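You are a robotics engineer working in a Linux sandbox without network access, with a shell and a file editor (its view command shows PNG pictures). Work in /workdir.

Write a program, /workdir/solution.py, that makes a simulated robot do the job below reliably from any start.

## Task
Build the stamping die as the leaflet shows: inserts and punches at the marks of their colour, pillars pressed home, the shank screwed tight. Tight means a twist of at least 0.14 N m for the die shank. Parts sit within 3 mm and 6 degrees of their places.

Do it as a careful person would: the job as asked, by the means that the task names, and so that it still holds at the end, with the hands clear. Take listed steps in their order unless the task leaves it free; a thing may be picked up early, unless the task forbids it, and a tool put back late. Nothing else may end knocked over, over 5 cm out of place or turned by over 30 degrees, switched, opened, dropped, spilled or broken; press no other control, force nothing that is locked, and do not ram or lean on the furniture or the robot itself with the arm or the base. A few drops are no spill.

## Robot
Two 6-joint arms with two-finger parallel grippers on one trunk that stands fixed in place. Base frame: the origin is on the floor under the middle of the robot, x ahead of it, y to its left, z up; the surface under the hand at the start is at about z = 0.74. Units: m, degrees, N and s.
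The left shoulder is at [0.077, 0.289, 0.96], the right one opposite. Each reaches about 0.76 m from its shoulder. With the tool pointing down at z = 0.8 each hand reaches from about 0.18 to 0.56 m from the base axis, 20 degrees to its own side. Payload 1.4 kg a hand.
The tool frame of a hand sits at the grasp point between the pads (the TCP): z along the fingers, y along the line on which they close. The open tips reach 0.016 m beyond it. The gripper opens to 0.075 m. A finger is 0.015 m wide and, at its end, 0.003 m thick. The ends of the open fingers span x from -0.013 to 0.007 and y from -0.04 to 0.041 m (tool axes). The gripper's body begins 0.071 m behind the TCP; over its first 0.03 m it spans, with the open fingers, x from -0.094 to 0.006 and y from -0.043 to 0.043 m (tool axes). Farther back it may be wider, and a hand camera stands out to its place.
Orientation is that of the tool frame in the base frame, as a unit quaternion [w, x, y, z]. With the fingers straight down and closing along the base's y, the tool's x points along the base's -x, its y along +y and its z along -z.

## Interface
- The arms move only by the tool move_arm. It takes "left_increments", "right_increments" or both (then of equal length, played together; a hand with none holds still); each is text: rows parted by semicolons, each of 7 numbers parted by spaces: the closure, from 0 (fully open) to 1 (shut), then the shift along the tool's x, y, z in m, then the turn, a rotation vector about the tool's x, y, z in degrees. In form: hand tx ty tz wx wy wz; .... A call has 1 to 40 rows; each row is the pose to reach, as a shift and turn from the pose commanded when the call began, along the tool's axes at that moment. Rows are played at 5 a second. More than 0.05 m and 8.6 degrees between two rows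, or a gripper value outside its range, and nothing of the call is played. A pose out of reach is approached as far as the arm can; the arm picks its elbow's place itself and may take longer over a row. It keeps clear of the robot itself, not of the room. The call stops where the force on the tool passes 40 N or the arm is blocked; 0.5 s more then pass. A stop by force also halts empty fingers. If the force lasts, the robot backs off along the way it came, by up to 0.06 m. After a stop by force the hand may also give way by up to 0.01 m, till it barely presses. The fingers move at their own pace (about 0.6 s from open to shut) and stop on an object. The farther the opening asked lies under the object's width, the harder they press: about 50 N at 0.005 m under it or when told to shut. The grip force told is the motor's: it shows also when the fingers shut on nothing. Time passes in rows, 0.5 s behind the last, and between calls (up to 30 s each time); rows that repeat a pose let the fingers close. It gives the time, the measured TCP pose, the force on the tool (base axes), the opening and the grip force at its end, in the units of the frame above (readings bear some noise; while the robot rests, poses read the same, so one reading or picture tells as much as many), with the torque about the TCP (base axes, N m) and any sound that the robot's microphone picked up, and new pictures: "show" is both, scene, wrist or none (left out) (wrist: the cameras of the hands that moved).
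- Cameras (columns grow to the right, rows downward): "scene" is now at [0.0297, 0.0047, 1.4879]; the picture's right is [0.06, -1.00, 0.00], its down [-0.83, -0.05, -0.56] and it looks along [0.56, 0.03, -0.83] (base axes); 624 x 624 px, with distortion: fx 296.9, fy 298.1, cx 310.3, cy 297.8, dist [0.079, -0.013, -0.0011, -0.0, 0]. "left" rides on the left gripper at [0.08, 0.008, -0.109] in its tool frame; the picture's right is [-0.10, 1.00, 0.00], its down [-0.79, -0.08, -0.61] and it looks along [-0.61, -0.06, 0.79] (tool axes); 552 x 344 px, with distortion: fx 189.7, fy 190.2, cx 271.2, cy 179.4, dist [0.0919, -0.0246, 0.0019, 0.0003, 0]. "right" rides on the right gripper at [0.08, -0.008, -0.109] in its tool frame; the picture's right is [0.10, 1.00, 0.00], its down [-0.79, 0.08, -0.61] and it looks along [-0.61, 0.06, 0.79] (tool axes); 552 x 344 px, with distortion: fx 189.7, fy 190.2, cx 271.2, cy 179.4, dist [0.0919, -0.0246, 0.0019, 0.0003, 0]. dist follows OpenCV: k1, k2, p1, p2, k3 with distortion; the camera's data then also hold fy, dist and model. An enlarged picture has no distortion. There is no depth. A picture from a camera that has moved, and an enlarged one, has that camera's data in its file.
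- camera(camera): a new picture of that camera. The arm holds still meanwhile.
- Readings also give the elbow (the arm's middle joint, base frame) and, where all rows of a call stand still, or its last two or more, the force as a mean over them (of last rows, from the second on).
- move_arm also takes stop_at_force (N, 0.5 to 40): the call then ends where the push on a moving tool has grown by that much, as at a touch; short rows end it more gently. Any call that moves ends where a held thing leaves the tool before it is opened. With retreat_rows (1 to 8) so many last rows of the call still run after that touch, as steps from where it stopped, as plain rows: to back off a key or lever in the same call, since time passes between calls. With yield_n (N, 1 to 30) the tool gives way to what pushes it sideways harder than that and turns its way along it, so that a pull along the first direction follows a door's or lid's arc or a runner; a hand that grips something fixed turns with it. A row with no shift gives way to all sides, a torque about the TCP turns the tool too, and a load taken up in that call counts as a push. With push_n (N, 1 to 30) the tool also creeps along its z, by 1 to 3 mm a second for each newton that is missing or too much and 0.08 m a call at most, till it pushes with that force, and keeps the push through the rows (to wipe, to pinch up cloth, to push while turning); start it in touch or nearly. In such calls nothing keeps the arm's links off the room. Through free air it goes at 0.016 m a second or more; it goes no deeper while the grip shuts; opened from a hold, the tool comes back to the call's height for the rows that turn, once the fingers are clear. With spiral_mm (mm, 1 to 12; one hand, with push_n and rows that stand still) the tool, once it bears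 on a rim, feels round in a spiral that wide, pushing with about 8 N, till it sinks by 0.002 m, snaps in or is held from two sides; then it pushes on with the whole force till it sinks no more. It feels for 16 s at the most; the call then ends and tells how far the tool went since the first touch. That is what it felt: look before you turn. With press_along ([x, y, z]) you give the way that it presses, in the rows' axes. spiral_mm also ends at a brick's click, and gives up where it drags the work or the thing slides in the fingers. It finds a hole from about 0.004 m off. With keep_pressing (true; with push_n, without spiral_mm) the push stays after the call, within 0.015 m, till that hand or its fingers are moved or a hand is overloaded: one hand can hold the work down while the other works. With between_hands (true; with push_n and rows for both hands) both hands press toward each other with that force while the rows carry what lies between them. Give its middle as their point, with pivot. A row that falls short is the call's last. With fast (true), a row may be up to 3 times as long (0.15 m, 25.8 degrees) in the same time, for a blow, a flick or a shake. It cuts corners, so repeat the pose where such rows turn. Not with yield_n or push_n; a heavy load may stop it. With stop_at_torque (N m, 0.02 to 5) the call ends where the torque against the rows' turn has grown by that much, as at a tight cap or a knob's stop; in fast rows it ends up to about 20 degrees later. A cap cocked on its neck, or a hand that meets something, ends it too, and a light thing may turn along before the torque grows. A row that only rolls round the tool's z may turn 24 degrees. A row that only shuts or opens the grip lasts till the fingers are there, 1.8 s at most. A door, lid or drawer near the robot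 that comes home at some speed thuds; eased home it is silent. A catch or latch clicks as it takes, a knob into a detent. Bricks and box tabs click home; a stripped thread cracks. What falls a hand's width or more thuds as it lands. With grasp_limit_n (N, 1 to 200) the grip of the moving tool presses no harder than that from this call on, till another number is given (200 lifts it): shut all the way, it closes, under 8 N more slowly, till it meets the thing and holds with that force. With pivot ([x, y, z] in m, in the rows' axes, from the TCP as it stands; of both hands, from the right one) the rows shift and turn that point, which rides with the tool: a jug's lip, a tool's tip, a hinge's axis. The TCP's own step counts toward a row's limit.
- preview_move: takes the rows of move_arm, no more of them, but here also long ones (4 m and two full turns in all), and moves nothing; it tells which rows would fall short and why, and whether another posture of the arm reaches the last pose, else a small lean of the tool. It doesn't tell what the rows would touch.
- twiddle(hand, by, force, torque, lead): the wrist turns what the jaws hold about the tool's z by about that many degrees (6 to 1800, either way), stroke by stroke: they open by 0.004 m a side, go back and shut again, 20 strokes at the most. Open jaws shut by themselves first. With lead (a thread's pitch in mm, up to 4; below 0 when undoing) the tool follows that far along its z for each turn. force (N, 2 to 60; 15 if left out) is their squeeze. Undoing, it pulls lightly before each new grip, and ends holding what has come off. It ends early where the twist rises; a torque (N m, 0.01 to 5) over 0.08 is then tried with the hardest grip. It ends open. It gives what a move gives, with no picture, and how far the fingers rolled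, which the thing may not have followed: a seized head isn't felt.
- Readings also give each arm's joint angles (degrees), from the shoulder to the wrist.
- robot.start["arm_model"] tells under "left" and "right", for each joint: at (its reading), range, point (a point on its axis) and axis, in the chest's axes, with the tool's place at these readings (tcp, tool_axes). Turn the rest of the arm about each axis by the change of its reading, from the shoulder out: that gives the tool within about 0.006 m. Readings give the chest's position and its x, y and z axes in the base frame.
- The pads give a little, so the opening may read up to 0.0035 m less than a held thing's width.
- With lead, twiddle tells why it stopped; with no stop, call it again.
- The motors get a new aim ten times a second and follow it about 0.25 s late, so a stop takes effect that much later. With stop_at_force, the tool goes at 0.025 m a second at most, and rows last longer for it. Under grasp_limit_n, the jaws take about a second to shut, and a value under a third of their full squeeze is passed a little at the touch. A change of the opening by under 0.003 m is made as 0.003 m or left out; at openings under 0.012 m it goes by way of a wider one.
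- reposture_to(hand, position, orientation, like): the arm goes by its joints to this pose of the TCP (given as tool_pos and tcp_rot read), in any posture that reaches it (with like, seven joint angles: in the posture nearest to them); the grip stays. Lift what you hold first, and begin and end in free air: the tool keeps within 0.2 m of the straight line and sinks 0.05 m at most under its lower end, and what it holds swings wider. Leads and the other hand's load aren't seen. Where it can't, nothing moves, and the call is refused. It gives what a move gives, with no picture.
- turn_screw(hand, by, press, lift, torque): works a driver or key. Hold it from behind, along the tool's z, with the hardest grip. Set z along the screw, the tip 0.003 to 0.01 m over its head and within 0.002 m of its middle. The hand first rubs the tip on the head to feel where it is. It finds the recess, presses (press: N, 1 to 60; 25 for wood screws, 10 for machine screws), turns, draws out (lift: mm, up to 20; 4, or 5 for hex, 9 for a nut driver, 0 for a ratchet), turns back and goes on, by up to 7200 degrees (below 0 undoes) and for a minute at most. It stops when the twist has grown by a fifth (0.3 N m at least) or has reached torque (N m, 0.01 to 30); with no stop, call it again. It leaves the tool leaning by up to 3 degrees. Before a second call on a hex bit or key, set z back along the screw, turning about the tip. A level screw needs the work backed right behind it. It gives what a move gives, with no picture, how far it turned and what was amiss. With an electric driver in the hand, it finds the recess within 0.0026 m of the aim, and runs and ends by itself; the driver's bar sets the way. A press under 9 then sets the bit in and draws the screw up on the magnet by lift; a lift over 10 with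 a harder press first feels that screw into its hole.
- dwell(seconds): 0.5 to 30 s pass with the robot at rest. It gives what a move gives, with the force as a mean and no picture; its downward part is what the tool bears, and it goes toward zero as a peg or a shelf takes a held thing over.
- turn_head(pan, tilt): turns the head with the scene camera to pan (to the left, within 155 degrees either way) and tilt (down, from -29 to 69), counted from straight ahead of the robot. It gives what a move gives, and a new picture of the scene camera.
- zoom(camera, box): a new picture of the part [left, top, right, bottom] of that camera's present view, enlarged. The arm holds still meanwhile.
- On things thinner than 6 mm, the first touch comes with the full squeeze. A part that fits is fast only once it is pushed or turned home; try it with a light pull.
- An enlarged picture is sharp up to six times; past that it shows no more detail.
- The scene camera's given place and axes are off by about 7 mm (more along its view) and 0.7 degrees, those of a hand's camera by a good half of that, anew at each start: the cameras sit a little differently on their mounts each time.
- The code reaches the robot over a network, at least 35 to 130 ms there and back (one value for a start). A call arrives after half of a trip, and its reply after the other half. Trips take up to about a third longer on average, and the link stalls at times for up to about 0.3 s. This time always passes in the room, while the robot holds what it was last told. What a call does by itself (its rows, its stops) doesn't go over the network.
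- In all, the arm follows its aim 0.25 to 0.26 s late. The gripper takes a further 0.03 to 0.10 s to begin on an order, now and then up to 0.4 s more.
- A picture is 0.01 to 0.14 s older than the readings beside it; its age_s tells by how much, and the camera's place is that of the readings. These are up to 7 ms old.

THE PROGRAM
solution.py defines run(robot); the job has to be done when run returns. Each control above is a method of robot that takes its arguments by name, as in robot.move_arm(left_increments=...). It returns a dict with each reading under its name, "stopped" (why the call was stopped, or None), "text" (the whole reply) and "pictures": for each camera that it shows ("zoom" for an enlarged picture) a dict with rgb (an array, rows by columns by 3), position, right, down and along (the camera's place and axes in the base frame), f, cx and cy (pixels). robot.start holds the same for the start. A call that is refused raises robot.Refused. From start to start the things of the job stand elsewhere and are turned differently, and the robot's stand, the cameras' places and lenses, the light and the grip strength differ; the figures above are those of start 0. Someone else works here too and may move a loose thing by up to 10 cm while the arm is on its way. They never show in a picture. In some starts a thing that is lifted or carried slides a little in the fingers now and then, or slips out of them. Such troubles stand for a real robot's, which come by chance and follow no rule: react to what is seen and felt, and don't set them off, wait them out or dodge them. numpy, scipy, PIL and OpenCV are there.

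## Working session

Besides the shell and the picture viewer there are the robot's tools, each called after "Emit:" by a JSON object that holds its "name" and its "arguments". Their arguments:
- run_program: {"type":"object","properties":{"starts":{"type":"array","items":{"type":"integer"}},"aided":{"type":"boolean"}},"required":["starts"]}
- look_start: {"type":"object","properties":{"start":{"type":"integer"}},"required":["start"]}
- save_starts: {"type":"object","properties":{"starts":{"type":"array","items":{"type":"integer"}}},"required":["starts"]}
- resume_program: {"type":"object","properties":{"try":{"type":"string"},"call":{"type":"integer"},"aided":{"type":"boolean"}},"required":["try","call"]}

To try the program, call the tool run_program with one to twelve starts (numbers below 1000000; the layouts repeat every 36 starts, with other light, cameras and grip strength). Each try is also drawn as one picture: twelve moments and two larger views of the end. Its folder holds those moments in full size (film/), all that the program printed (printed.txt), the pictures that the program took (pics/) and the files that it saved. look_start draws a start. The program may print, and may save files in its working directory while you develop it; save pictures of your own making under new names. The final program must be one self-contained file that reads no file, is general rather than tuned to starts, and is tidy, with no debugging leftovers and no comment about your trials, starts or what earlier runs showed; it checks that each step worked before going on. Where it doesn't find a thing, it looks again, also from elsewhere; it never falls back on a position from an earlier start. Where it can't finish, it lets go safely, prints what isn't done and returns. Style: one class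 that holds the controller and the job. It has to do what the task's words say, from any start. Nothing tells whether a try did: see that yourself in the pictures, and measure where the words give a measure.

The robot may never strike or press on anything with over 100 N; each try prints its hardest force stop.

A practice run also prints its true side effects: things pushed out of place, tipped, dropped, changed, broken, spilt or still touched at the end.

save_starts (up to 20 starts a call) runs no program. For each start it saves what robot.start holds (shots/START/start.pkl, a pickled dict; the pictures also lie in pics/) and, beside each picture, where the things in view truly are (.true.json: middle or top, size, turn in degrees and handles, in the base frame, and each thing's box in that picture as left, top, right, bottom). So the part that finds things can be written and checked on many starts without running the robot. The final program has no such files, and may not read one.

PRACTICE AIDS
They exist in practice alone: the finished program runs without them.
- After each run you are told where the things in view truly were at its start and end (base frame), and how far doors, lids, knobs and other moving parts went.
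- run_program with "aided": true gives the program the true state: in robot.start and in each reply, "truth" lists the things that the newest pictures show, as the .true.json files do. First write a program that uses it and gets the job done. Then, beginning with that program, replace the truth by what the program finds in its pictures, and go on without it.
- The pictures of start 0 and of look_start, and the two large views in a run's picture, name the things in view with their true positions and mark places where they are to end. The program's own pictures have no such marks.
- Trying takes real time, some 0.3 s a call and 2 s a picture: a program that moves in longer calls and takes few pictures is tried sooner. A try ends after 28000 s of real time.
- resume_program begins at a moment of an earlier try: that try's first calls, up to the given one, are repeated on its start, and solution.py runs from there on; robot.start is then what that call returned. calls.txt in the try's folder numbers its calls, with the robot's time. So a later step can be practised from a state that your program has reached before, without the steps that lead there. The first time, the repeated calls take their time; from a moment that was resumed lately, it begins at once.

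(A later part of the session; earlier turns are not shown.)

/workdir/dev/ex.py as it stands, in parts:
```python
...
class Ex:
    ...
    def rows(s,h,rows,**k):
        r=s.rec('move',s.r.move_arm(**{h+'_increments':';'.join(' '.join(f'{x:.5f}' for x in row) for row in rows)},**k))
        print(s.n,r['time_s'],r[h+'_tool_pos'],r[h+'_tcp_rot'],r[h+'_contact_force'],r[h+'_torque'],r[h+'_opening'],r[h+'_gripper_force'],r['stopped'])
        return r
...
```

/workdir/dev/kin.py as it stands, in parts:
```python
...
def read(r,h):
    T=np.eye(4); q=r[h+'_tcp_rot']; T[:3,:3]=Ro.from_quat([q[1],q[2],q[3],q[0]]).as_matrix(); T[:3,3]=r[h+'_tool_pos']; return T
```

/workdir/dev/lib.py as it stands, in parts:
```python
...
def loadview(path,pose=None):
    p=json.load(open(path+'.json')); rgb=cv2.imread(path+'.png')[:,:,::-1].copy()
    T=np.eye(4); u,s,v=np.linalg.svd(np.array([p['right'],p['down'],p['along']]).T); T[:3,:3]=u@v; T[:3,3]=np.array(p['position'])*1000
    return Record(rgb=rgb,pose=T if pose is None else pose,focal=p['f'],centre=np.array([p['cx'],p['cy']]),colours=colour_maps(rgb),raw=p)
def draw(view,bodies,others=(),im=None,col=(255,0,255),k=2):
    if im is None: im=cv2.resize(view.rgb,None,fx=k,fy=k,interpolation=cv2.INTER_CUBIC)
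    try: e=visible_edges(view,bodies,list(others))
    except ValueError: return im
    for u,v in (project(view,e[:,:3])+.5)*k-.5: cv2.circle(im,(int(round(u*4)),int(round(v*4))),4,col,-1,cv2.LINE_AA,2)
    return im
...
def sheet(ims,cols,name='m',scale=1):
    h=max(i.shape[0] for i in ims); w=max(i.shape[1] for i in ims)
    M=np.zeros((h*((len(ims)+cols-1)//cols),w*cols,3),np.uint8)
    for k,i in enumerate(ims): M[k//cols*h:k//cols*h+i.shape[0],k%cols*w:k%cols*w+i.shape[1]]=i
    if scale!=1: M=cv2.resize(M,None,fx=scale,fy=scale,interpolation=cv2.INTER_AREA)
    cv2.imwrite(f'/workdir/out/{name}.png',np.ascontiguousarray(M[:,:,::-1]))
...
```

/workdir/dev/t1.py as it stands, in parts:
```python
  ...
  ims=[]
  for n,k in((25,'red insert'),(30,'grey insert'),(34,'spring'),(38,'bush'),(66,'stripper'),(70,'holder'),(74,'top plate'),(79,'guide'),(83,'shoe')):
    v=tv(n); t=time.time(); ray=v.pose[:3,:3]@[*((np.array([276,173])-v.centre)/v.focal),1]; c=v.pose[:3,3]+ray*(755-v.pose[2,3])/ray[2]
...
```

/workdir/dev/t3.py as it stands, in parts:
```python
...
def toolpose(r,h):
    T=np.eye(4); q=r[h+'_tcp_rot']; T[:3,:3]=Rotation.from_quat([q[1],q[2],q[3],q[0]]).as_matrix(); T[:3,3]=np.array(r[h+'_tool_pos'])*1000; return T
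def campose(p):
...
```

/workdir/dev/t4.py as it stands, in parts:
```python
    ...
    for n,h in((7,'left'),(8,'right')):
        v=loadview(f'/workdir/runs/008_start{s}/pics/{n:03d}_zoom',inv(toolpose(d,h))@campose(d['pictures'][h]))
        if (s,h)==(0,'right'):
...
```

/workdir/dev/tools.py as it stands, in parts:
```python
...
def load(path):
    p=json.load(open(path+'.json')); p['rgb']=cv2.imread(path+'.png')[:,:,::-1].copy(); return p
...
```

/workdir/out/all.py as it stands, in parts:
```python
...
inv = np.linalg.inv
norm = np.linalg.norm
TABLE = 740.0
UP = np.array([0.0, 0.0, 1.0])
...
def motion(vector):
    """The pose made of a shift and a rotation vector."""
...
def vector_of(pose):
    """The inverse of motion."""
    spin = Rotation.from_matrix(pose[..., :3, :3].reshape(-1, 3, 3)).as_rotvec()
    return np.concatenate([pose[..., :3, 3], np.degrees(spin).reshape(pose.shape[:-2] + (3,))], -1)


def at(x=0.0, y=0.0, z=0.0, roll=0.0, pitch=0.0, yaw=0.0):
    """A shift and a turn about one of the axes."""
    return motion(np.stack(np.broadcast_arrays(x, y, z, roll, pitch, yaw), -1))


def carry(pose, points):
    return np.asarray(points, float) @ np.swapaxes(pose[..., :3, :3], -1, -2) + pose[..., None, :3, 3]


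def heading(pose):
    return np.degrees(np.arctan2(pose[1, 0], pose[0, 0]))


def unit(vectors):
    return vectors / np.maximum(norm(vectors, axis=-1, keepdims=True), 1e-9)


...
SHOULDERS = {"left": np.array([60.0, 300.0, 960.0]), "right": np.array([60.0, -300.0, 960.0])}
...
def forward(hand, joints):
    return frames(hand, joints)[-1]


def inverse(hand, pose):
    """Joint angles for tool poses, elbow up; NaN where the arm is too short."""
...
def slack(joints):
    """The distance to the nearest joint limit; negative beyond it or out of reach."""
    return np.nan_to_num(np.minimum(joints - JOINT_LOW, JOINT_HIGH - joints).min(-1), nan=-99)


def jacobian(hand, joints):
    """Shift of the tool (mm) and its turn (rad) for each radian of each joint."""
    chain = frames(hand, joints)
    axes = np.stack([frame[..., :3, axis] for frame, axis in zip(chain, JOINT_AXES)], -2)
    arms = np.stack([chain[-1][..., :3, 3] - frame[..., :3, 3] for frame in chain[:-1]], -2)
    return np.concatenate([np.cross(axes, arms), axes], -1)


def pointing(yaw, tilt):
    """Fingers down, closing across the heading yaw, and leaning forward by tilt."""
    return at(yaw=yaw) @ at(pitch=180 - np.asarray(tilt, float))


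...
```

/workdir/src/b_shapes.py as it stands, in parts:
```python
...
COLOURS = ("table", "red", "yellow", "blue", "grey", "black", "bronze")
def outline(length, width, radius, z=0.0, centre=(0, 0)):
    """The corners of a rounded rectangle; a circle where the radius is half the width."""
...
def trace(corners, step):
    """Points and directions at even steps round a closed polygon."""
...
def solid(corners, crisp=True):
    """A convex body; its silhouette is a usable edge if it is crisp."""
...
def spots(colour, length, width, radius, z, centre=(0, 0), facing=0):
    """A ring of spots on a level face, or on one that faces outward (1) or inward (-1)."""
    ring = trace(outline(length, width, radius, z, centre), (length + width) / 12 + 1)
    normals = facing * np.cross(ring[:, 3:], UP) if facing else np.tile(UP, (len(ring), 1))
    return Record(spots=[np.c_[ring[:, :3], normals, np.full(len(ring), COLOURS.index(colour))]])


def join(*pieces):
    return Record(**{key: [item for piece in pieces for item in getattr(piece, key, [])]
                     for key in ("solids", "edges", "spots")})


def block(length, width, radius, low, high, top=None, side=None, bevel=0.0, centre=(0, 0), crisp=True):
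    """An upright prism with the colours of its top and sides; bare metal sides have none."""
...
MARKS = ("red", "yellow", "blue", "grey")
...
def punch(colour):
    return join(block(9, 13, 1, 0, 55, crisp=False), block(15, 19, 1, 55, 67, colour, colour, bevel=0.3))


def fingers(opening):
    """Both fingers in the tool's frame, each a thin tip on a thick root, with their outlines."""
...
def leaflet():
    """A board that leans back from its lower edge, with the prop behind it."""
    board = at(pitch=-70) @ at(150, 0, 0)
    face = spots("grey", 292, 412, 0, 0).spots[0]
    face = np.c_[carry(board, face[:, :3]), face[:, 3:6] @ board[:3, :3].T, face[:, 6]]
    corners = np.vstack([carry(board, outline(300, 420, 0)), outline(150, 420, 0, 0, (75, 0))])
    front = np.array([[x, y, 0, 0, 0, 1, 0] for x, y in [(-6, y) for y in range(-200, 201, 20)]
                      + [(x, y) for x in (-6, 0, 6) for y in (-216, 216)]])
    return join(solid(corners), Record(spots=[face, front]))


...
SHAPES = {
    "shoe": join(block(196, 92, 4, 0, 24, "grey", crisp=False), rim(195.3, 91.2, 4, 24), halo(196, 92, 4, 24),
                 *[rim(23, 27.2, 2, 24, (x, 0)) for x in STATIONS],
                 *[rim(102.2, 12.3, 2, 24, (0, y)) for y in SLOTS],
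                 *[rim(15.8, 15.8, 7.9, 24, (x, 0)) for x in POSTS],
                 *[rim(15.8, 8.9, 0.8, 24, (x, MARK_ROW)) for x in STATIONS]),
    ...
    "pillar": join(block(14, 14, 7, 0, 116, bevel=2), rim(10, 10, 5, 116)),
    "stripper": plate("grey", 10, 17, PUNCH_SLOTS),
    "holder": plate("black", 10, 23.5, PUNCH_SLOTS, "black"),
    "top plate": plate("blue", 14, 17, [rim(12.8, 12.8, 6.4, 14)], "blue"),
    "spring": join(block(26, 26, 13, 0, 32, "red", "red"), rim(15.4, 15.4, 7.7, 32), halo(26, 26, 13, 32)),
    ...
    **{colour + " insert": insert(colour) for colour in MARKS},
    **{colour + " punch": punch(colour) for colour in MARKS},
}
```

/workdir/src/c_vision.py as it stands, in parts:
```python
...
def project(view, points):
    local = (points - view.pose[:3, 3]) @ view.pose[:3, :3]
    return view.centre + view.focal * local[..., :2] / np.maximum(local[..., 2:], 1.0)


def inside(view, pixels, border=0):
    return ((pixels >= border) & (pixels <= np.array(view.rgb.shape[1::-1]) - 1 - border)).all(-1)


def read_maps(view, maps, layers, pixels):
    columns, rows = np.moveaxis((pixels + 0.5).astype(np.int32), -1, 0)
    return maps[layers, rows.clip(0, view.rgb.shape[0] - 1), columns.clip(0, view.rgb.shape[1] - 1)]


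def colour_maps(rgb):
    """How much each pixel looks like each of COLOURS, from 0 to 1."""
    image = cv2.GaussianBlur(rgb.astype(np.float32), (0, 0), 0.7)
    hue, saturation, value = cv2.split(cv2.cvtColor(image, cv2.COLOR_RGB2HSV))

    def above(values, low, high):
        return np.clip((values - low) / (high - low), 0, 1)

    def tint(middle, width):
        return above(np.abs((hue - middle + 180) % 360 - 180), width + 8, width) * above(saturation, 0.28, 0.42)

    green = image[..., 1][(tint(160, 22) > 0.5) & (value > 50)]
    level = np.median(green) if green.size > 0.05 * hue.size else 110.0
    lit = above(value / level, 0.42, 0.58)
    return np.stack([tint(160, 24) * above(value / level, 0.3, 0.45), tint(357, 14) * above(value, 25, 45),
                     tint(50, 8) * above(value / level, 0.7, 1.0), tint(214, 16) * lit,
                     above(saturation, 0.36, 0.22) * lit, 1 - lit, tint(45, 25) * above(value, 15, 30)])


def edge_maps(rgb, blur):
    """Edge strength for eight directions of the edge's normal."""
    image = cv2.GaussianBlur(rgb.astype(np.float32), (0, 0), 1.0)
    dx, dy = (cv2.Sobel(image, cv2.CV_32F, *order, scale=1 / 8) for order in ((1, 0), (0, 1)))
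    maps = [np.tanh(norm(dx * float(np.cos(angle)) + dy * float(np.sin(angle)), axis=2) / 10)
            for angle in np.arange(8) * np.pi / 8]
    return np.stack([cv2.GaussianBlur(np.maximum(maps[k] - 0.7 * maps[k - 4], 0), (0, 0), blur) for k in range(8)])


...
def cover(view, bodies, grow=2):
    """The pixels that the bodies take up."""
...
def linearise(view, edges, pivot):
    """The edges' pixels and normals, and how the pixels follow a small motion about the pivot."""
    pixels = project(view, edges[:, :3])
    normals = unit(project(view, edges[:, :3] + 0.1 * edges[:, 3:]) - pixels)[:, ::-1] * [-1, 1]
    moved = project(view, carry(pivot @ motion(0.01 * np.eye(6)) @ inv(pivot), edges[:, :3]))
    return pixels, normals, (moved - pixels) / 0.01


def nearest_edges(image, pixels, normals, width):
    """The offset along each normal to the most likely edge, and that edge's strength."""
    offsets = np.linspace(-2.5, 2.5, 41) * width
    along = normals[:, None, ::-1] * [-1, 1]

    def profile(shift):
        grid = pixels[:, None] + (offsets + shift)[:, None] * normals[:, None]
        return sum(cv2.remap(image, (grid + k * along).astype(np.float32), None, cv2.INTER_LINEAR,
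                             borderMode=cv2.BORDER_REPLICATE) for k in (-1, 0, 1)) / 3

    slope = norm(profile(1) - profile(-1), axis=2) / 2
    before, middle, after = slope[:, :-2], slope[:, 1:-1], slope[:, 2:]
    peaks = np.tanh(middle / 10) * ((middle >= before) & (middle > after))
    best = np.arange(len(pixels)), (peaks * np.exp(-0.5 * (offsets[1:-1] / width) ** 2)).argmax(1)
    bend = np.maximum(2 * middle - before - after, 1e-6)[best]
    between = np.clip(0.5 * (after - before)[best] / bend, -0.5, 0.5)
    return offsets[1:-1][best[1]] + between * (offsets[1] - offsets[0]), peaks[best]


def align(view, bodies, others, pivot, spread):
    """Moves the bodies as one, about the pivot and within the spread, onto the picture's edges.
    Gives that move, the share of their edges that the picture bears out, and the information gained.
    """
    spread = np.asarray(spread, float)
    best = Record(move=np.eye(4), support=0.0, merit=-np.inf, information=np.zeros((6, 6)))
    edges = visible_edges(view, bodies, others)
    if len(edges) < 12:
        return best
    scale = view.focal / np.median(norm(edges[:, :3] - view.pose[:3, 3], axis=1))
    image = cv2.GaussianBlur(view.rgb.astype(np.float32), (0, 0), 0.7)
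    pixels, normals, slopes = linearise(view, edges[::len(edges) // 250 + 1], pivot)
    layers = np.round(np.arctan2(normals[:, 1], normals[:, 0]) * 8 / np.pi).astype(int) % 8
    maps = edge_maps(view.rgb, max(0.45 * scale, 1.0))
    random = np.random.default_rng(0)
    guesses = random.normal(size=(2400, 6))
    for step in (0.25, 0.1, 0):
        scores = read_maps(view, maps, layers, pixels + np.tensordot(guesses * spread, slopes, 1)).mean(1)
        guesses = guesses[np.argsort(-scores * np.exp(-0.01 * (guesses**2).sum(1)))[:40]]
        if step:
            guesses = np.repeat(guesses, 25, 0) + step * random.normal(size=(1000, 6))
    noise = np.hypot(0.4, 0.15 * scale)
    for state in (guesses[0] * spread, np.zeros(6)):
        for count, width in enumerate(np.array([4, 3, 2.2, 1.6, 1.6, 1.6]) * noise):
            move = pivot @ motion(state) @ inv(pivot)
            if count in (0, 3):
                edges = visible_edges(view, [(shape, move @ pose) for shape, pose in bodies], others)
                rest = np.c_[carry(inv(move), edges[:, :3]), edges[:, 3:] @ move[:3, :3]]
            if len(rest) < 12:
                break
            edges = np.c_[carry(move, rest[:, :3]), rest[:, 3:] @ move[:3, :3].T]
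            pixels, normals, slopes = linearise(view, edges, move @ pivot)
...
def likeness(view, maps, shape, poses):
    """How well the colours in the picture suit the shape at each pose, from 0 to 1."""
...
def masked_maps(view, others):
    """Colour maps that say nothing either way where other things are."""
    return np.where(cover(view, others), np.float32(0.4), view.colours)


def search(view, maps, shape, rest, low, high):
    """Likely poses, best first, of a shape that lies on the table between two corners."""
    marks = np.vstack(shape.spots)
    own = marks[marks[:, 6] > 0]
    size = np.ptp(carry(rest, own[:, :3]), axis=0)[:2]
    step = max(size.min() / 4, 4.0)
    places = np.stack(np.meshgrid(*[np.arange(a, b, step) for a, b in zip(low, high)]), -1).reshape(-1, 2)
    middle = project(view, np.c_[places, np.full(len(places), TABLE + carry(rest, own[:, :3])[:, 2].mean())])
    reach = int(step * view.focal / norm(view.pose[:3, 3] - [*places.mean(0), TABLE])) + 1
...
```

```bash
cd /workdir/src; python3 - <<'E'
s=open('b_shapes.py').read()
s=s.replace('''    board = at(pitch=-70) @ at(150, 0, 0)
    face = spots("grey", 292, 412, 0, 0).spots[0]
    face = np.c_[carry(board, face[:, :3]), face[:, 3:6] @ board[:3, :3].T, face[:, 6]]
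    corners = np.vstack([carry(board, outline(300, 420, 0)), outline(150, 420, 0, 0, (75, 0))])
    front = np.array([[x, y, 0, 0, 0, 1, 0] for x, y in [(-6, y) for y in range(-200, 201, 20)]
                      + [(x, y) for x in (-6, 0, 6) for y in (-216, 216)]])
    return join(solid(corners), Record(spots=[face, front]))
''','''    board = at(pitch=-60)
    corners = np.vstack([carry(board, outline(305, 428, 0, 0, (152.5, 0))), outline(170, 428, 0, 0, (85, 0))])
    paper = carry(board, trace(outline(60, 420, 0, 0, (34, 0)), 20)[:, :3])
    table = [(-6, y, 0) for y in range(-200, 201, 20)] + [(x, y, 0) for x in range(0, 40, 5) for y in (-222, 222)]
    marks = [np.c_[points, np.tile([*UP, COLOURS.index(colour)], (len(points), 1))]
             for points, colour in ((paper, "grey"), (table, "table"))]
    return join(solid(corners), Record(spots=marks))


def skin(shape, step):
    """Points all over the surfaces of a shape's solids, about a step apart."""
    points = []
    for piece in shape.solids:
        for triangle in piece.corners[ConvexHull(piece.corners).simplices]:
            count = int(np.ptp(triangle, axis=0).max() / step) + 1
            shares = [(i, j, count - i - j) for i in range(count + 1) for j in range(count + 1 - i)]
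            points.append(np.array(shares) / count @ triangle)
    points = np.vstack(points)
    return points[np.unique(np.round(points / (0.7 * step)), axis=0, return_index=True)[1]]


def clearance(points, bodies, enough=25.0):
    """The smallest gap between the points and the bodies, up to enough."""
    points = points.reshape(-1, 3)
    gap = enough
    for shape, pose in bodies:
        corners = carry(pose, np.vstack([piece.corners for piece in shape.solids]))
        near = points[points[:, 2] < corners[:, 2].max() + enough]
        near = carry(inv(pose), near[((near > corners.min(0) - enough) & (near < corners.max(0) + enough)).all(1)])
        for piece in shape.solids:
            gap = (near @ piece.planes[:, :3].T + piece.planes[:, 3]).max(1).min(initial=gap)
    return gap
''')
s=s.replace('''    **{colour + " punch": punch(colour) for colour in MARKS},
}
''','''    **{colour + " punch": punch(colour) for colour in MARKS},
}
PALM = join(block(100, 92, 10, -130, -69, centre=(-44, 0)), block(76, 76, 38, -205, -130, centre=(-44, 0)),
            block(44, 50, 4, -140, -92, centre=(84, 0)), block(70, 24, 2, -140, -112, centre=(35, 0)))
PALM_SKIN = skin(PALM, 12)
TRUNK = (block(235, 830, 5, 865, 897, centre=(38, 0)), at())
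''')
open('b_shapes.py','w').write(s)
s=open('c_vision.py').read()
s=s.replace('''def edge_maps(rgb, blur):''','''def edge_maps(rgb):''')
s=s.replace('''    return np.stack([cv2.GaussianBlur(np.maximum(maps[k] - 0.7 * maps[k - 4], 0), (0, 0), blur) for k in range(8)])''',
'''    return [np.maximum(maps[k] - 0.7 * maps[k - 4], 0) for k in range(8)]''')
a=s.index('    maps = edge_maps(view.rgb, max'); b=s.index('    noise = np.hypot')
s=s[:a]+'''    random = np.random.default_rng(0)
    stray = np.sqrt(np.mean(np.sum((spread[:, None] * (slopes * normals).sum(2)) ** 2, 0)))
    guesses = random.normal(size=(3000, 6))
    for step in (0.4, 0.25, 0.15, 0.08):
        blur = max(0.4 * step * stray, 0.3 * scale, 1.0)
        maps = np.stack([cv2.GaussianBlur(layer, (0, 0), blur) for layer in view.edges])
        scores = read_maps(view, maps, layers, pixels + np.tensordot(guesses * spread, slopes, 1)).mean(1)
        leaders = guesses[np.argsort(-scores * np.exp(-0.006 * (guesses**2).sum(1)))[:30]]
        guesses = np.vstack([leaders, np.repeat(leaders, 40, 0) + step * random.normal(size=(1200, 6))])
'''+s[b:]
open('c_vision.py','w').write(s)
E
cat > d_robot.py <<'E'
# ---------------------------------------------------------------- the robot and the job

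STIFFNESS = np.array([80.0, 80.0, 80.0, 15.0, 15.0, 15.0])  # N m for each radian
FRICTION = np.array([0.17, 0.35, 0.25, 0.25, 0.15, 0.2])  # degrees that a joint stays behind its aim
OPEN = 75.0
LOOSE = ("stripper", "top plate", "holder", "guide", "guide", "spring", "spring", "bush", "bush",
         "red insert", "yellow insert", "blue insert", "grey insert")


def read_pose(position, matrix):
    left, _, right = np.linalg.svd(matrix)
    pose = at(*1000 * np.asarray(position))
    pose[:3, :3] = left @ right
    return pose


def camera_pose(picture):
    return read_pose(picture["position"], np.transpose([picture["right"], picture["down"], picture["along"]]))


def make_view(rgb, pose, focal, centre, **more):
    return Record(rgb=rgb, pose=pose, focal=focal, centre=np.asarray(centre), colours=colour_maps(rgb),
                  edges=edge_maps(rgb), **more)


def body(part):
    return SHAPES[part.kind], part.pose


def corners_of(bodies):
    return np.vstack([carry(pose, piece.corners) for shape, pose in bodies for piece in shape.solids])


def upright(pose):
    """A frame at the same place and heading whose z is vertical."""
    return at(*pose[:3, 3], yaw=heading(pose))


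def eased(count):
    """Shares of a way, with a gentle start and end."""
    share = np.arange(1, count + 1) / count
    return share - 0.6 * np.sin(2 * np.pi * share) / (2 * np.pi)


class DieBuilder:
    """Finds the parts, learns the errors of arms and cameras, and builds the die step by step."""

    def __init__(self, robot):
        self.robot = robot
        self.reading = robot.start
        self.lenses = {name: {key: value for key, value in picture.items() if key != "rgb"} | {"size": picture["rgb"].shape[1::-1]}
                       for name, picture in robot.start["pictures"].items()}
        self.scene_error = np.eye(4)
        self.scene_pose = camera_pose(self.lenses["scene"])
        self.arms = {}
        for hand in SHOULDERS:
            mount = inv(self.read_tool(hand)) @ camera_pose(self.lenses[hand])
            self.arms[hand] = Record(mount=mount, eye=mount, offsets=np.zeros(6), tip=np.eye(4), opening=OPEN, held=None,
                                     aim=self.joints(hand), lag=np.array([-FRICTION, FRICTION]), force=np.zeros(3))
        self.parts = []
        self.sightings = []
        self.landmarks = []

    # ---- where the hands are

    def read_tool(self, hand):
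        matrix = Rotation.from_quat(np.roll(self.reading[hand + "_tcp_rot"], -1)).as_matrix()
        return read_pose(self.reading[hand + "_tool_pos"], matrix)

    def joints(self, hand):
        return inverse(hand, self.read_tool(hand))

    def tool(self, hand, joints=None):
        """The true pose of the tool at these joint readings, by default the present ones."""
        arm = self.arms[hand]
        return forward(hand, (self.joints(hand) if joints is None else joints) + arm.offsets) @ arm.tip

    def joints_for(self, hand, pose):
        arm = self.arms[hand]
        return inverse(hand, pose @ inv(arm.tip)) - arm.offsets

    def width(self, hand):
        return 1000 * self.reading[hand + "_opening"]

    # ---- moving

    def play(self, hand, aims, **options):
        """Sends joint aims as rows; tells why the arm stopped, if it did."""
        arm = self.arms[hand]
        for first in range(0, len(aims), 24):
            chunk = np.asarray(aims[first:first + 24])
            steps = vector_of(inv(forward(hand, arm.aim)) @ forward(hand, chunk)) * [1e-3, 1e-3, 1e-3, 1, 1, 1]
            text = ";".join(" ".join(f"{value:.6f}" for value in (1 - arm.opening / OPEN, *step)) for step in steps)
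            self.reading = self.robot.move_arm(**{hand + "_increments": text}, **options)
            arm.aim = chunk[-1]
            if self.reading["stopped"]:
                arm.aim = self.joints(hand)
                return self.reading["stopped"]
        return None

    def give(self, hand, joints, force):
        """How far the joints give while the tool exerts this force."""
        torque = (jacobian(hand, joints)[..., :3] * np.asarray(force)[..., None, :]).sum(-1) / 1000
        return np.degrees(torque / STIFFNESS)

    def follow(self, hand, path, force=None, free=True):
        """Takes the joints along a path, allowing for friction and for the force that the tool is to exert."""
        arm = self.arms[hand]
        force = arm.force if force is None else np.asarray(force, float)
        place = self.joints(hand)
        lag = np.clip(arm.aim - place - self.give(hand, place, arm.force), *arm.lag)
        side, lags = np.zeros(6, int), []
        for joints in path:
            side = np.where(np.abs(joints - place) > 0.03, np.sign(joints - place), side).astype(int)
            place = np.where(np.abs(joints - place) > 0.03, joints, place)
            lags.append(np.where(side, arm.lag[(side + 1) // 2, range(6)], lag))
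        forces = np.linspace(arm.force, force, len(path) + 1)[1:]
        arm.force = force
        stopped = self.play(hand, self.limited(hand, path + self.give(hand, path, forces) + lags))
        if free and not stopped:
            miss = np.clip(path[-1] - self.joints(hand), -1, 1) * np.abs(side)
            arm.lag += miss * np.where([side < 0, side > 0], 0.6, 0.25)
            middle, half = arm.lag.mean(0), np.clip(np.diff(arm.lag, axis=0)[0] / 2, 0.3 * FRICTION, 2 * FRICTION)
            arm.lag = np.array([middle - half, middle + half])
        return stopped

    def limited(self, hand, aims):
        """The aims, with more put in wherever a step would be too long for one row."""
        aims = np.vstack([self.arms[hand].aim, aims])
        poses = forward(hand, aims)
        steps = vector_of(inv(poses[:-1]) @ poses[1:])
        counts = np.maximum(norm(steps[:, :3], axis=1) / 45, norm(steps[:, 3:], axis=1) / 6.5).astype(int) + 1
        return np.vstack([np.linspace(a, b, count + 1)[1:] for a, b, count in zip(aims, aims[1:], counts)])

    def line(self, hand, start, goal, pace):
        """Joints along a straight way of the tool, at so many mm a row."""
        way = vector_of(inv(start) @ goal)
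        count = int(max(norm(way[:3]), 6 * norm(way[3:])) / pace) + 2
        return self.joints_for(hand, start @ motion(eased(count)[:, None] * way))

    def glide(self, hand, goal, pace=8.0, force=None, free=True):
        path = self.line(hand, self.tool(hand), goal, pace)
        if slack(path).min() < -4:
            raise RuntimeError("a straight move leaves the arm's reach")
        return self.follow(hand, path, force, free)

    def miss(self, hand, goal, point=(0, 0, 0)):
        """How far a point that rides with the tool is from where the goal would have it."""
        return (carry(self.tool(hand), [point]) - carry(goal, [point]))[0]

    def set_opening(self, hand, opening):
        arm = self.arms[hand]
        arm.opening = float(np.clip(opening, 0, OPEN))
        return self.play(hand, [arm.aim])

    # ---- keeping clear

    def obstacles(self, *leave_out):
        return [TRUNK] + [body(part) for part in self.parts
                          if part.pose is not None and part.state != "held" and all(part is not p for p in leave_out)]

    def hand_skin(self, hand, opening=None):
        arm = self.arms[hand]
        points = [PALM_SKIN, skin(fingers(self.width(hand) if opening is None else opening), 5)]
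        if arm.held and opening is None:
            points.append(carry(arm.grip, skin(SHAPES[arm.held.kind], 7)))
        return np.vstack(points)

    def routes(self, hand, start, goal):
        """Joint paths from start to goal, from the direct one to ones that draw up and in at both ends."""
        def drawn(joints, rise):
            pose = self.tool(hand, joints)
            inward = unit((SHOULDERS[hand] - pose[:3, 3]) * [1, 1, 0])
            options = self.joints_for(hand, at(*(rise * UP + np.arange(0, 200, 20)[:, None] * inward).T) @ pose)
            return options[np.argmax(slack(options) > 3)] if (slack(options) > 3).any() else joints

        low = min(self.tool(hand, joints)[2, 3] for joints in (start, goal))
        for height in (None, low + 40, low + 80, 915, 955, 1000, 1050):
            stops = [start, goal]
            if height:
                stops[1:1] = [drawn(joints, max(height - self.tool(hand, joints)[2, 3], 0)) for joints in stops]
            lengths = np.cumsum([0] + [np.abs((b - a) * [1, 1, 0.8, 0.6, 0.6, 0.6]).max() + 1e-3 for a, b in zip(stops, stops[1:])])
            way = eased(int(lengths[-1] / 2.6) + 2) * lengths[-1]
            yield np.transpose([np.interp(way, lengths, column) for column in np.transpose(stops)])

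    def travel(self, hand, goal):
        """Goes to a pose through free air."""
        start, end = self.joints(hand), self.joints_for(hand, goal)
        if slack(end) < -2:
            raise RuntimeError("a pose is out of reach")
        points, obstacles = self.hand_skin(hand), self.obstacles()

        def gap(path):
            cloud = carry(self.tool(hand, path), points)
            return min(clearance(cloud, obstacles), cloud[..., 2].min() - TABLE)

        wanted = min(18, 0.8 * gap(np.array([start, end])))
        best, widest = None, -np.inf
        for path in self.routes(hand, start, end):
            room = gap(path)
            if room > widest:
                best, widest = path, room
            if room >= wanted:
                break
        if widest < min(wanted, 2):
            raise RuntimeError("there is no free way to a pose")
        return self.follow(hand, best)

    def park(self, hand):
        side = np.sign(SHOULDERS[hand][1])
        goal = at(130, side * 590, 1000) @ pointing(side * 50, 0)
        if norm(self.miss(hand, goal)) > 30:
            self.travel(hand, goal)

    # ---- looking

    def look(self, camera, points):
        """An enlarged view that takes in the points."""
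        lens = self.lenses[camera]
        pose = self.scene_pose @ self.scene_error if camera == "scene" else self.tool(camera) @ self.arms[camera].eye
        local = carry(inv(pose), points)
        flat = local[:, :2] / np.maximum(local[:, 2:], 20)
        bend = 1 + lens["dist"][0] * np.minimum((flat**2).sum(1, keepdims=True), 1.5)
        size = np.array(lens["size"])
        pixels = np.clip(lens["f"] * flat * bend + [lens["cx"], lens["cy"]], 0, size)
        half = size / 2 * np.clip((np.ptp(pixels, axis=0) / size).max() * 1.1, 1 / 6, 1)
        middle = np.clip((pixels.min(0) + pixels.max(0)) / 2, half, size - half)
        box = [int(value) for value in np.r_[middle - half, middle + half].round()]
        picture = self.robot.zoom(camera=camera, box=box)["pictures"]["zoom"]
        if camera == "scene":
            source = camera_pose(picture)
            pose, own = source @ self.scene_error, [TRUNK] + [(PALM, self.tool(hand)) for hand in self.arms]
        else:
            source = inverse(camera, camera_pose(picture) @ inv(self.arms[camera].mount))
            tool = self.tool(camera, source)
            pose, own = tool @ self.arms[camera].eye, [(fingers(self.width(camera)), tool), (join(PALM.solids[0]), tool)]
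        return make_view(picture["rgb"], pose, picture["f"], (picture["cx"], picture["cy"]), camera=camera, source=source, own=own)

    def panorama(self):
        """One sharp view of the bench, pieced together from enlarged scene pictures."""
        tiles = [self.look("scene", outline(560, 470, 0, TABLE, (460, y))) for y in (-340, 120, 580)]
        whole = Record(**vars(tiles[1]))
        whole.focal, whole.centre = 850.0, np.zeros(2)
        border = project(whole, outline(640, 1420, 0, TABLE, (480, 120)))
        whole.centre = -border.min(0)
        size = tuple(int(value) for value in np.ptp(border, axis=0))
        rgb = np.zeros((*size[::-1], 3), np.uint8)
        for tile in tiles[::2] + tiles[1:2]:
            zoom = whole.focal / tile.focal
            warp = np.c_[zoom * np.eye(2), whole.centre - zoom * tile.centre]
            cv2.warpAffine(tile.rgb, warp, size, rgb, cv2.INTER_LINEAR, cv2.BORDER_TRANSPARENT)
        return make_view(rgb, whole.pose, whole.focal, whole.centre, camera="scene", source=whole.source, own=whole.own)

    def detect(self, view, kind, others, low, high, spread=(2, 2, 1.5, 0.4, 0.4, 4)):
        """The best match for a thing that stands on the table between two corners, or None."""
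        shape, others = SHAPES[kind], others + view.own
        maps = masked_maps(view, others)
        found = search(view, maps, shape, np.eye(4), low, high)
        matches = []
        for score, pose in found[:4]:
            if score > max(0.85 * found[0][0], 0.5):
                fit = align(view, [(shape, pose)], others, pose, spread)
                fit.pose = fit.move @ pose
                fit.likeness = likeness(view, maps, shape, fit.pose)
                matches.append(fit)
        best = max(matches, key=lambda fit: fit.likeness + fit.support, default=None)
        return best if best and best.likeness > 0.55 and best.support > 0.35 else None

E
sed -i 's/(join(PALM.solids\[0\]), tool)/(Record(solids=PALM.solids[:1]), tool)/' d_robot.py
cd /workdir/dev; sed -i 's/colours=colour_maps(rgb),raw=p)/colours=colour_maps(rgb),edges=edge_maps(rgb),raw=p,own=[])/' lib.py
cat > t7.py <<'E'
from lib import *
class Fake:
    def __init__(s,n): s.n=n; s.start=pickle.load(open(f'/workdir/shots/{n}/start.pkl','rb')); s.k=[6,5,4]
    def zoom(s,camera,box):
        f=f'/workdir/runs/008_start{s.n}/pics/{s.k.pop(0):03d}_zoom'; v=loadview(f); return {'pictures':{'zoom':dict(v.raw,rgb=v.rgb)}}
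ims=[]
for n in map(int,sys.argv[1:]):
    t=time.time(); b=DieBuilder(Fake(n)); v=b.panorama(); v.own=[TRUNK]; found=[]; out=[]
    for k in('leaflet','rack','shoe')+LOOSE:
        t1=time.time(); r=b.detect(v,k,found,(150,-600),(800,820),(3,3,5,.7,.7,3))
        if r: found.append((SHAPES[k],r.pose))
        out.append(f"{k[:5]} {r.likeness:.2f}/{r.support:.2f}" if r else k+' NONE')
    print(n,round(time.time()-t,1),*out,sep=' | ')
    ims.append(draw(v,found,[TRUNK],k=1)[:,150:-150])
sheet(ims,1)
E
python3 t7.py 0 1 2
```

```text
0 | 30.4 | leafl 0.86/0.93 | rack 0.70/0.68 | shoe 0.99/0.90 | strip 0.99/0.83 | top p 0.86/0.79 | holde 0.86/0.43 | guide 0.99/0.92 | guide 0.87/0.62 | sprin 0.99/0.96 | sprin 0.91/0.86 | bush 0.87/0.84 | bush 0.88/0.76 | red i 0.91/0.82 | yello 0.89/0.80 | blue  0.99/0.70 | grey  0.99/0.84
1 | 28.0 | leafl 0.87/0.97 | rack 0.70/0.71 | shoe 0.99/0.91 | strip 0.99/0.91 | top p 0.84/0.88 | holde 0.92/0.90 | guide 0.94/0.81 | guide 0.97/0.65 | sprin 0.96/0.97 | sprin 0.90/0.88 | bush 0.91/0.77 | bush 0.88/0.81 | red i 0.79/0.66 | yello 0.84/0.69 | blue  0.92/0.73 | grey  0.96/0.86
2 | 34.9 | leafl 0.81/0.49 | rack 0.69/0.64 | shoe 0.99/0.95 | strip 0.82/0.81 | top p 0.86/0.89 | holde 0.98/0.80 | guide 0.96/0.87 | guide 0.90/0.90 | sprin 0.99/0.96 | spring NONE | bush 0.88/0.83 | bush 0.88/0.69 | red i 0.90/0.80 | yellow insert NONE | blue  0.91/0.79 | grey  0.92/0.68
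```

View /workdir/out/m.png

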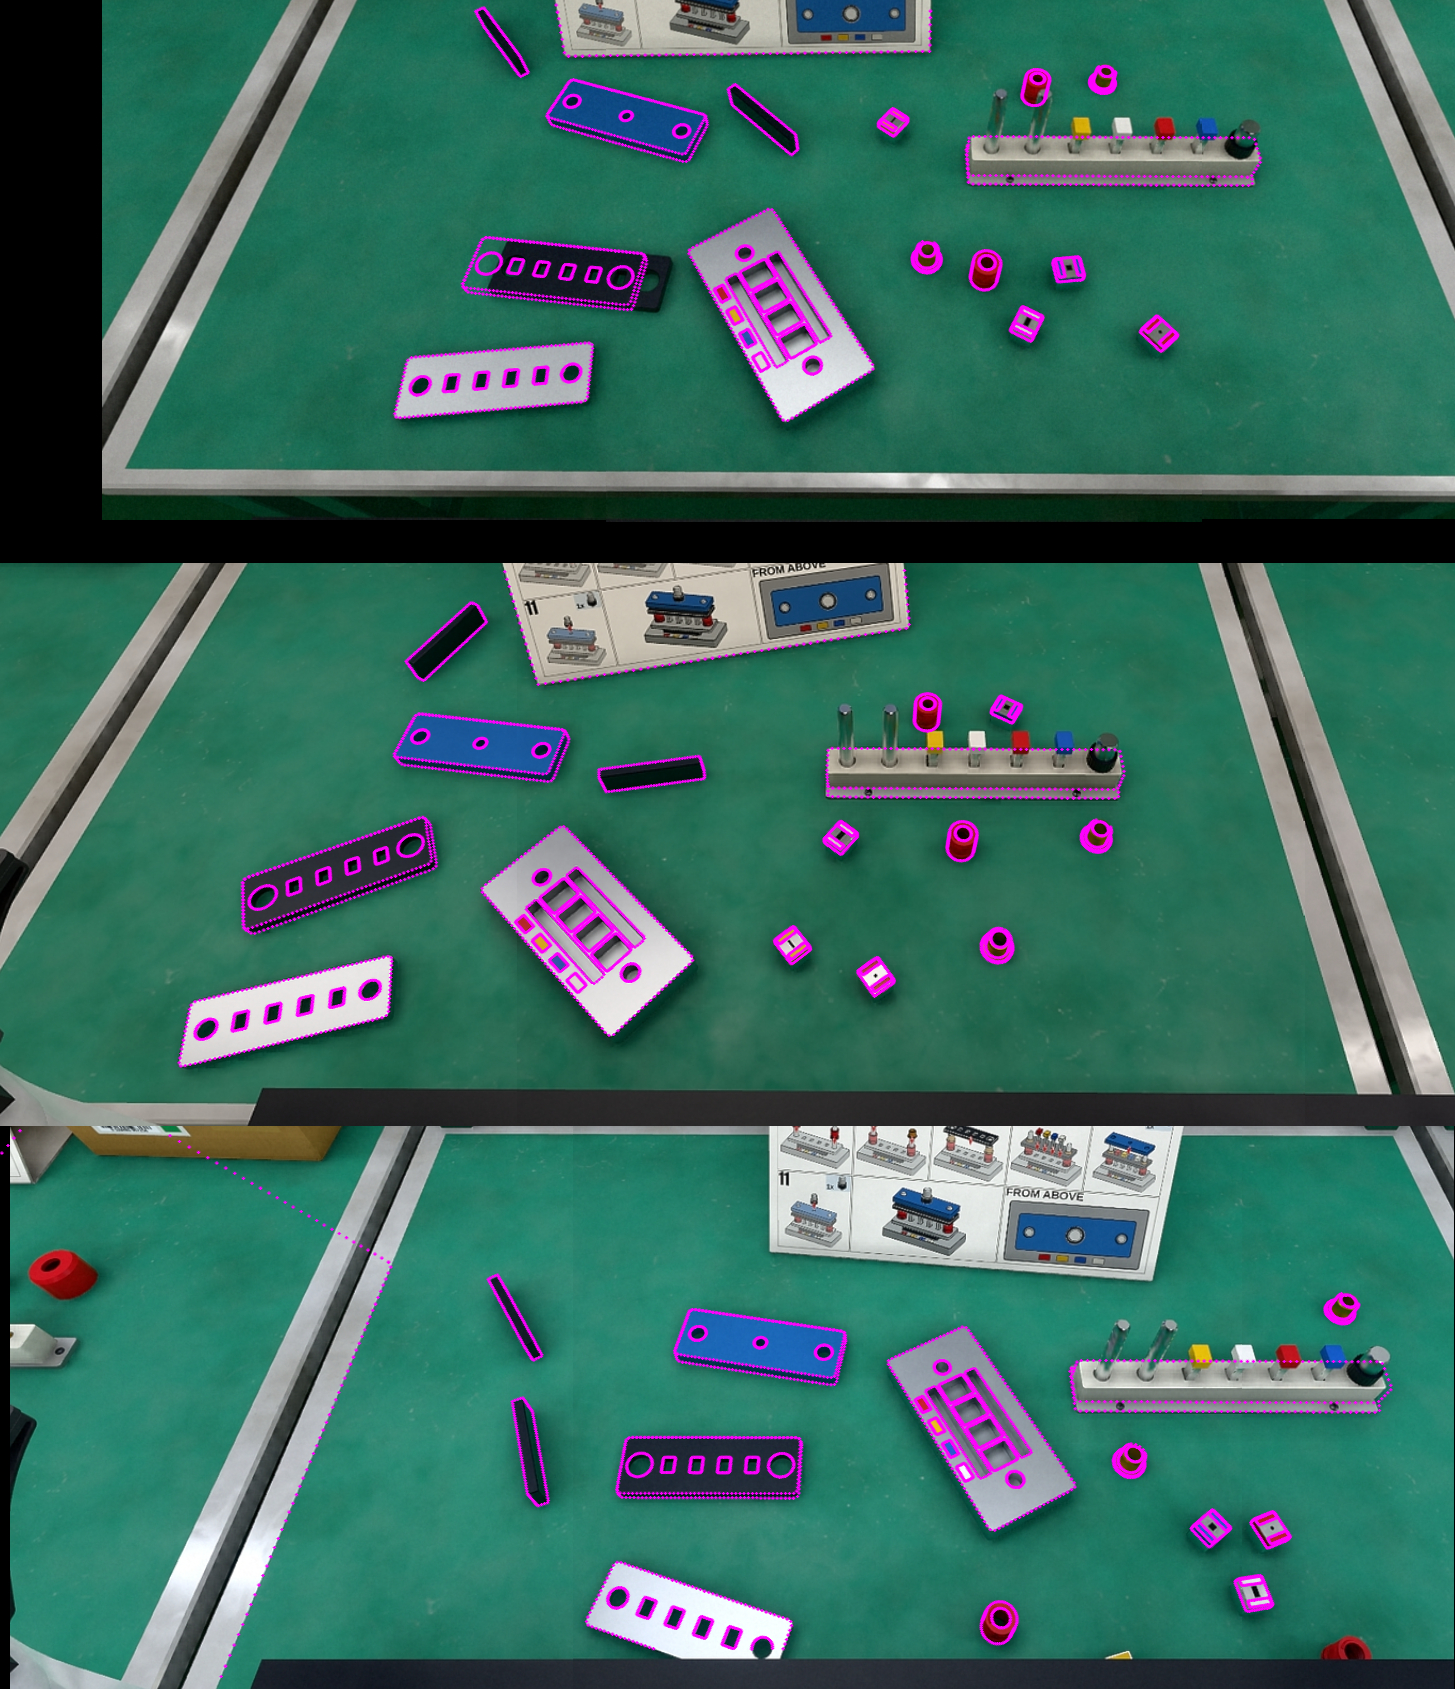

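```bash
cd /workdir/src; python3 - <<'E'
s=open('c_vision.py').read()
a=s.index('def search(')
s=s[:a]+'''def search(view, maps, shape, rest, low, high, yaws):
    """Likely poses, best first, of a shape that rests on the table between two corners."""
    marks = np.vstack(shape.spots)
    own = marks[marks[:, 6] > 0]
    points = carry(rest, own[:, :3])
    step = np.clip(np.ptp(points, axis=0)[:2].min() / 4, 4.0, 14.0)
    places = np.stack(np.meshgrid(*[np.arange(a, b, step) for a, b in zip(low, high)]), -1).reshape(-1, 2)
    middle = project(view, np.c_[places, np.full(len(places), TABLE + points[:, 2].mean())])
    reach = int(4 * step * view.focal / norm(view.pose[:3, 3] - [*places.mean(0), TABLE])) + 1
    near = cv2.blur(np.float32(maps[np.bincount(own[:, 6].astype(int)).argmax()] > 0.5), (reach, reach))
    places = places[inside(view, middle) & (read_maps(view, near[None], 0, middle) > 0.12)]
    if not len(places):
        return []
    spread = np.array([step, step, 15.0])
    states = np.vstack([np.c_[places, np.full(len(places), yaw)] for yaw in yaws])
    random = np.random.default_rng(0)

    def lying(states):
        return at(states[:, 0], states[:, 1], TABLE, yaw=states[:, 2]) @ rest

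    def rate(states):
        return np.concatenate([likeness(view, maps, shape, lying(states[k:k + 500])) for k in range(0, len(states), 500)])

    scores, seeds = rate(states), []
    while len(seeds) < 10 and scores.max() > 0:
        seeds.append(states[scores.argmax()])
        scores[(np.abs(states - seeds[-1]) < 2.5 * spread).all(1)] = 0
    seeds = np.array(seeds)
    for share in (0.8, 0.6, 0.5, 0.4, 0.3, 0.2, 0.12, 0.06):
        steps = share * spread * random.normal(size=(60, 3)) * (random.random((60, 3)) < 0.7)
        trials = seeds[:, None] + np.vstack([np.zeros(3), steps])
        scores = rate(trials.reshape(-1, 3)).reshape(len(seeds), -1)
        seeds = trials[np.arange(len(seeds)), scores.argmax(1)]
    order = np.argsort(-scores.max(1))
    return list(zip(scores.max(1)[order], lying(seeds[order])))


'''
s=s.replace('''    return np.where(cover(view, others), np.float32(0.4), view.colours)''','''    maps = view.colours.copy()
    maps[:, cover(view, others)] = 0.4
    return maps''')
s=s.replace('''    image = cv2.GaussianBlur(view.rgb.astype(np.float32), (0, 0), 0.7)
    pixels, normals, slopes = linearise(view, edges[::len(edges) // 250 + 1], pivot)
''','''    pixels, normals, slopes = linearise(view, edges[::len(edges) // 250 + 1], pivot)
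''')
s=s.replace('nearest_edges(image, pixels, normals, width)\n            change','nearest_edges(view.smooth, pixels, normals, width)\n            change')
s=s.replace('''    guesses = random.normal(size=(3000, 6))
''','''    guesses = random.normal(size=(3000, 6))
    corner = np.maximum(pixels.min(0) - 5 * stray - 8, 0).astype(int)
    end = (pixels.max(0) + 5 * stray + 8).astype(int)
''')
s=s.replace('''cv2.GaussianBlur(layer, (0, 0), blur) for layer in view.edges])
        scores = read_maps(view, maps, layers, pixels + np''','''cv2.GaussianBlur(layer[corner[1]:end[1], corner[0]:end[0]], (0, 0), blur) for layer in view.edges])
        scores = read_maps(maps, layers, pixels - corner + np''')
s=s.replace('''def read_maps(view, maps, layers, pixels):''','''def read_maps(maps, layers, pixels):''').replace('rows.clip(0, view.rgb.shape[0] - 1), columns.clip(0, view.rgb.shape[1] - 1)','rows.clip(0, maps.shape[1] - 1), columns.clip(0, maps.shape[2] - 1)')
s=s.replace('read_maps(view, ','read_maps(')
s=s.replace('''def colour_maps(rgb):''','''def colour_maps(image):''').replace('''    image = cv2.GaussianBlur(rgb.astype(np.float32), (0, 0), 0.7)
    hue''','''    hue''')
s=s.replace('''def edge_maps(rgb):''','''def edge_maps(image):''').replace('''    image = cv2.GaussianBlur(rgb.astype(np.float32), (0, 0), 1.0)
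    dx, dy = (cv2.Sobel(image, cv2.CV_32F, *order, scale=1 / 8) for order in ((1, 0), (0, 1)))
    maps = [np.tanh(norm(dx * float(np.cos(angle)) + dy * float(np.sin(angle)), axis=2) / 10)
            for angle in np.arange(8) * np.pi / 8]
''','''    dx, dy = (cv2.Sobel(image, cv2.CV_32F, *order, scale=1 / 8) for order in ((1, 0), (0, 1)))
    xx, xy, yy = (np.einsum("ijk,ijk->ij", a, b) for a, b in ((dx, dx), (dx, dy), (dy, dy)))
    turns = [(float(np.cos(angle)), float(np.sin(angle))) for angle in np.arange(8) * np.pi / 8]
    maps = [np.tanh(np.sqrt(np.abs(c * c * xx + 2 * c * s * xy + s * s * yy)) / 11) for c, s in turns]
''')
open('c_vision.py','w').write(s)
s=open('d_robot.py').read()
s=s.replace('''    return Record(rgb=rgb, pose=pose, focal=focal, centre=np.asarray(centre), colours=colour_maps(rgb),
                  edges=edge_maps(rgb), **more)''','''    smooth = cv2.GaussianBlur(rgb.astype(np.float32), (0, 0), 0.7)
    return Record(rgb=rgb, smooth=smooth, colours=colour_maps(smooth), edges=edge_maps(smooth),
                  pose=pose, focal=focal, centre=np.asarray(centre), **more)''')
s=s.replace('''np.eye(4), low, high)
        matches''','''np.eye(4), low, high, HEADINGS.get(kind, range(0, 180, 15)))
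        matches''')
s=s.replace('''OPEN = 75.0
''','''OPEN = 75.0
HEADINGS = {"leaflet": range(-40, 41, 5), "rack": range(-120, -59, 5), "shoe": range(0, 360, 15), "spring": [0], "bush": [0]}
''')
open('d_robot.py','w').write(s)
E
cd ../dev; python3 - <<'E'
s=open('lib.py').read()
a=s.index('    return Record(rgb=rgb,pose'); b=s.index('\n',a)
s=s[:a]+"    return make_view(rgb,T if pose is None else pose,p['f'],(p['cx'],p['cy']),raw=p,own=[])"+s[b:]
open('lib.py','w').write(s)
E
python3 -m cProfile -s cumtime t7.py 0 2 3 4 5 6 7 8 | head -32 | cut -c1-330
```

```text
0 | 7.1 | leafl 0.86/0.92 | rack 0.69/0.65 | shoe 0.99/0.90 | strip 0.99/0.82 | top p 0.86/0.79 | holde 0.85/0.43 | guide 0.98/0.92 | guide 0.88/0.63 | sprin 0.98/0.95 | sprin 0.91/0.87 | bush 0.88/0.85 | bush 0.88/0.74 | red i 0.91/0.84 | yello 0.90/0.82 | blue  0.99/0.69 | grey  0.99/0.81
2 | 5.3 | leafl 0.87/0.95 | rack 0.69/0.66 | shoe 0.99/0.95 | strip 0.82/0.81 | top p 0.86/0.89 | holde 0.98/0.80 | guide 0.96/0.85 | guide 0.96/0.95 | sprin 0.99/0.96 | spring NONE | bush 0.88/0.82 | bush 0.87/0.71 | red i 0.90/0.80 | yellow insert NONE | blue  0.91/0.79 | grey  0.91/0.68
3 | 6.4 | leafl 0.86/0.91 | rack 0.74/0.65 | shoe 0.99/0.91 | strip 0.99/0.90 | top p 0.84/0.81 | holde 0.98/0.84 | guide 0.96/0.77 | guide 0.98/0.92 | sprin 0.99/0.89 | sprin 0.96/0.79 | bush 0.85/0.78 | bush 0.88/0.70 | red i 0.80/0.69 | yello 0.83/0.80 | blue  0.88/0.73 | grey  0.99/0.89
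4 | 6.3 | leafl 0.86/0.78 | rack 0.60/0.71 | shoe NONE | strip 0.94/0.82 | top p 0.77/0.81 | holde 0.96/0.81 | guide 0.94/0.51 | guide 0.90/0.51 | sprin 0.95/0.88 | sprin 0.95/0.89 | bush 0.88/0.80 | bush 0.93/0.72 | red i 0.84/0.70 | yello 0.76/0.68 | blue  0.90/0.69 | grey  0.99/0.54
5 | 5.5 | leafl 0.87/0.83 | rack 0.71/0.67 | shoe 0.99/0.86 | strip 0.99/0.90 | top p 0.82/0.91 | holde 0.99/0.83 | guide 0.95/0.84 | guide 0.98/0.61 | sprin 0.97/0.83 | sprin 0.83/0.73 | bush 0.88/0.85 | bush 0.88/0.70 | red i 0.86/0.83 | yello 0.88/0.76 | blue  0.95/0.78 | grey  0.97/0.84
6 | 6.3 | leafl 0.82/0.97 | rack 0.71/0.64 | shoe 0.99/0.93 | strip 0.99/0.86 | top p 0.84/0.85 | holde 0.85/0.48 | guide 0.97/0.87 | guide 0.99/0.72 | sprin 0.99/0.96 | sprin 0.98/0.96 | bush 0.88/0.84 | bush 0.88/0.80 | red i 0.83/0.71 | yello 0.89/0.85 | blue  0.92/0.78 | grey  0.98/0.83
7 | 5.2 | leafl 0.79/0.86 | rack 0.70/0.73 | shoe 0.99/0.90 | strip 0.99/0.88 | top p 0.88/0.79 | holde 0.99/0.66 | guide 0.96/0.86 | guide 0.91/0.62 | sprin 0.99/0.97 | sprin 0.99/0.97 | bush 0.96/0.76 | bush 0.88/0.78 | red i 0.85/0.90 | yello 0.82/0.84 | blue  0.95/0.75 | grey  0.94/0.81
8 | 5.9 | leafl 0.83/0.93 | rack 0.69/0.65 | shoe 0.95/0.89 | strip 0.99/0.72 | top p 0.88/0.80 | holde 0.99/0.75 | guide 0.95/0.64 | guide 0.88/0.88 | sprin 0.99/0.94 | sprin 0.99/0.92 | bush 0.90/0.76 | bush 0.88/0.73 | red i 0.89/0.79 | yello 0.83/0.74 | blue  0.92/0.74 | grey  0.99/0.66
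         6305935 function calls (6289646 primitive calls) in 49.031 seconds

   Ordered by: cumulative time

   ncalls  tottime  percall  cumtime  percall filename:lineno(function)
    511/1    0.004    0.000   49.033   49.033 {built-in method builtins.exec}
        1    0.006    0.006   49.032   49.032 t7.py:1(<module>)
      128    0.014    0.000   44.476    0.347 all.py:770(detect)
      128    0.381    0.003   27.734    0.217 all.py:478(search)
     1152    0.036    0.000   26.480    0.023 all.py:498(rate)
     7464    3.416    0.000   25.370    0.003 all.py:458(likeness)
      415    1.299    0.003   15.839    0.038 all.py:404(align)
   135541    9.829    0.000    9.829    0.000 {method 'reduce' of 'numpy.ufunc' objects}
     9252    5.415    0.001    7.123    0.001 all.py:304(read_maps)
    29642    5.988    0.000    5.988    0.000 all.py:295(project)
     9675    1.453    0.000    5.454    0.001 all.py:300(inside)
     4980    0.428    0.000    5.323    0.001 all.py:385(nearest_edges)
    20915    0.011    0.000    4.306    0.000 _methods.py:66(_all)
    10955    0.013    0.000    4.302    0.000 {method 'all' of 'numpy.ndarray' objects}
    14799    0.017    0.000    4.142    0.000 {method 'sum' of 'numpy.ndarray' objects}
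    14799    0.008    0.000    4.125    0.000 _methods.py:49(_sum)
     9960    1.191    0.000    4.098    0.000 all.py:390(profile)
        8    0.001    0.000    3.427    0.428 all.py:755(panorama)
       56    0.003    0.000    3.035    0.054 all.py:536(make_view)
```

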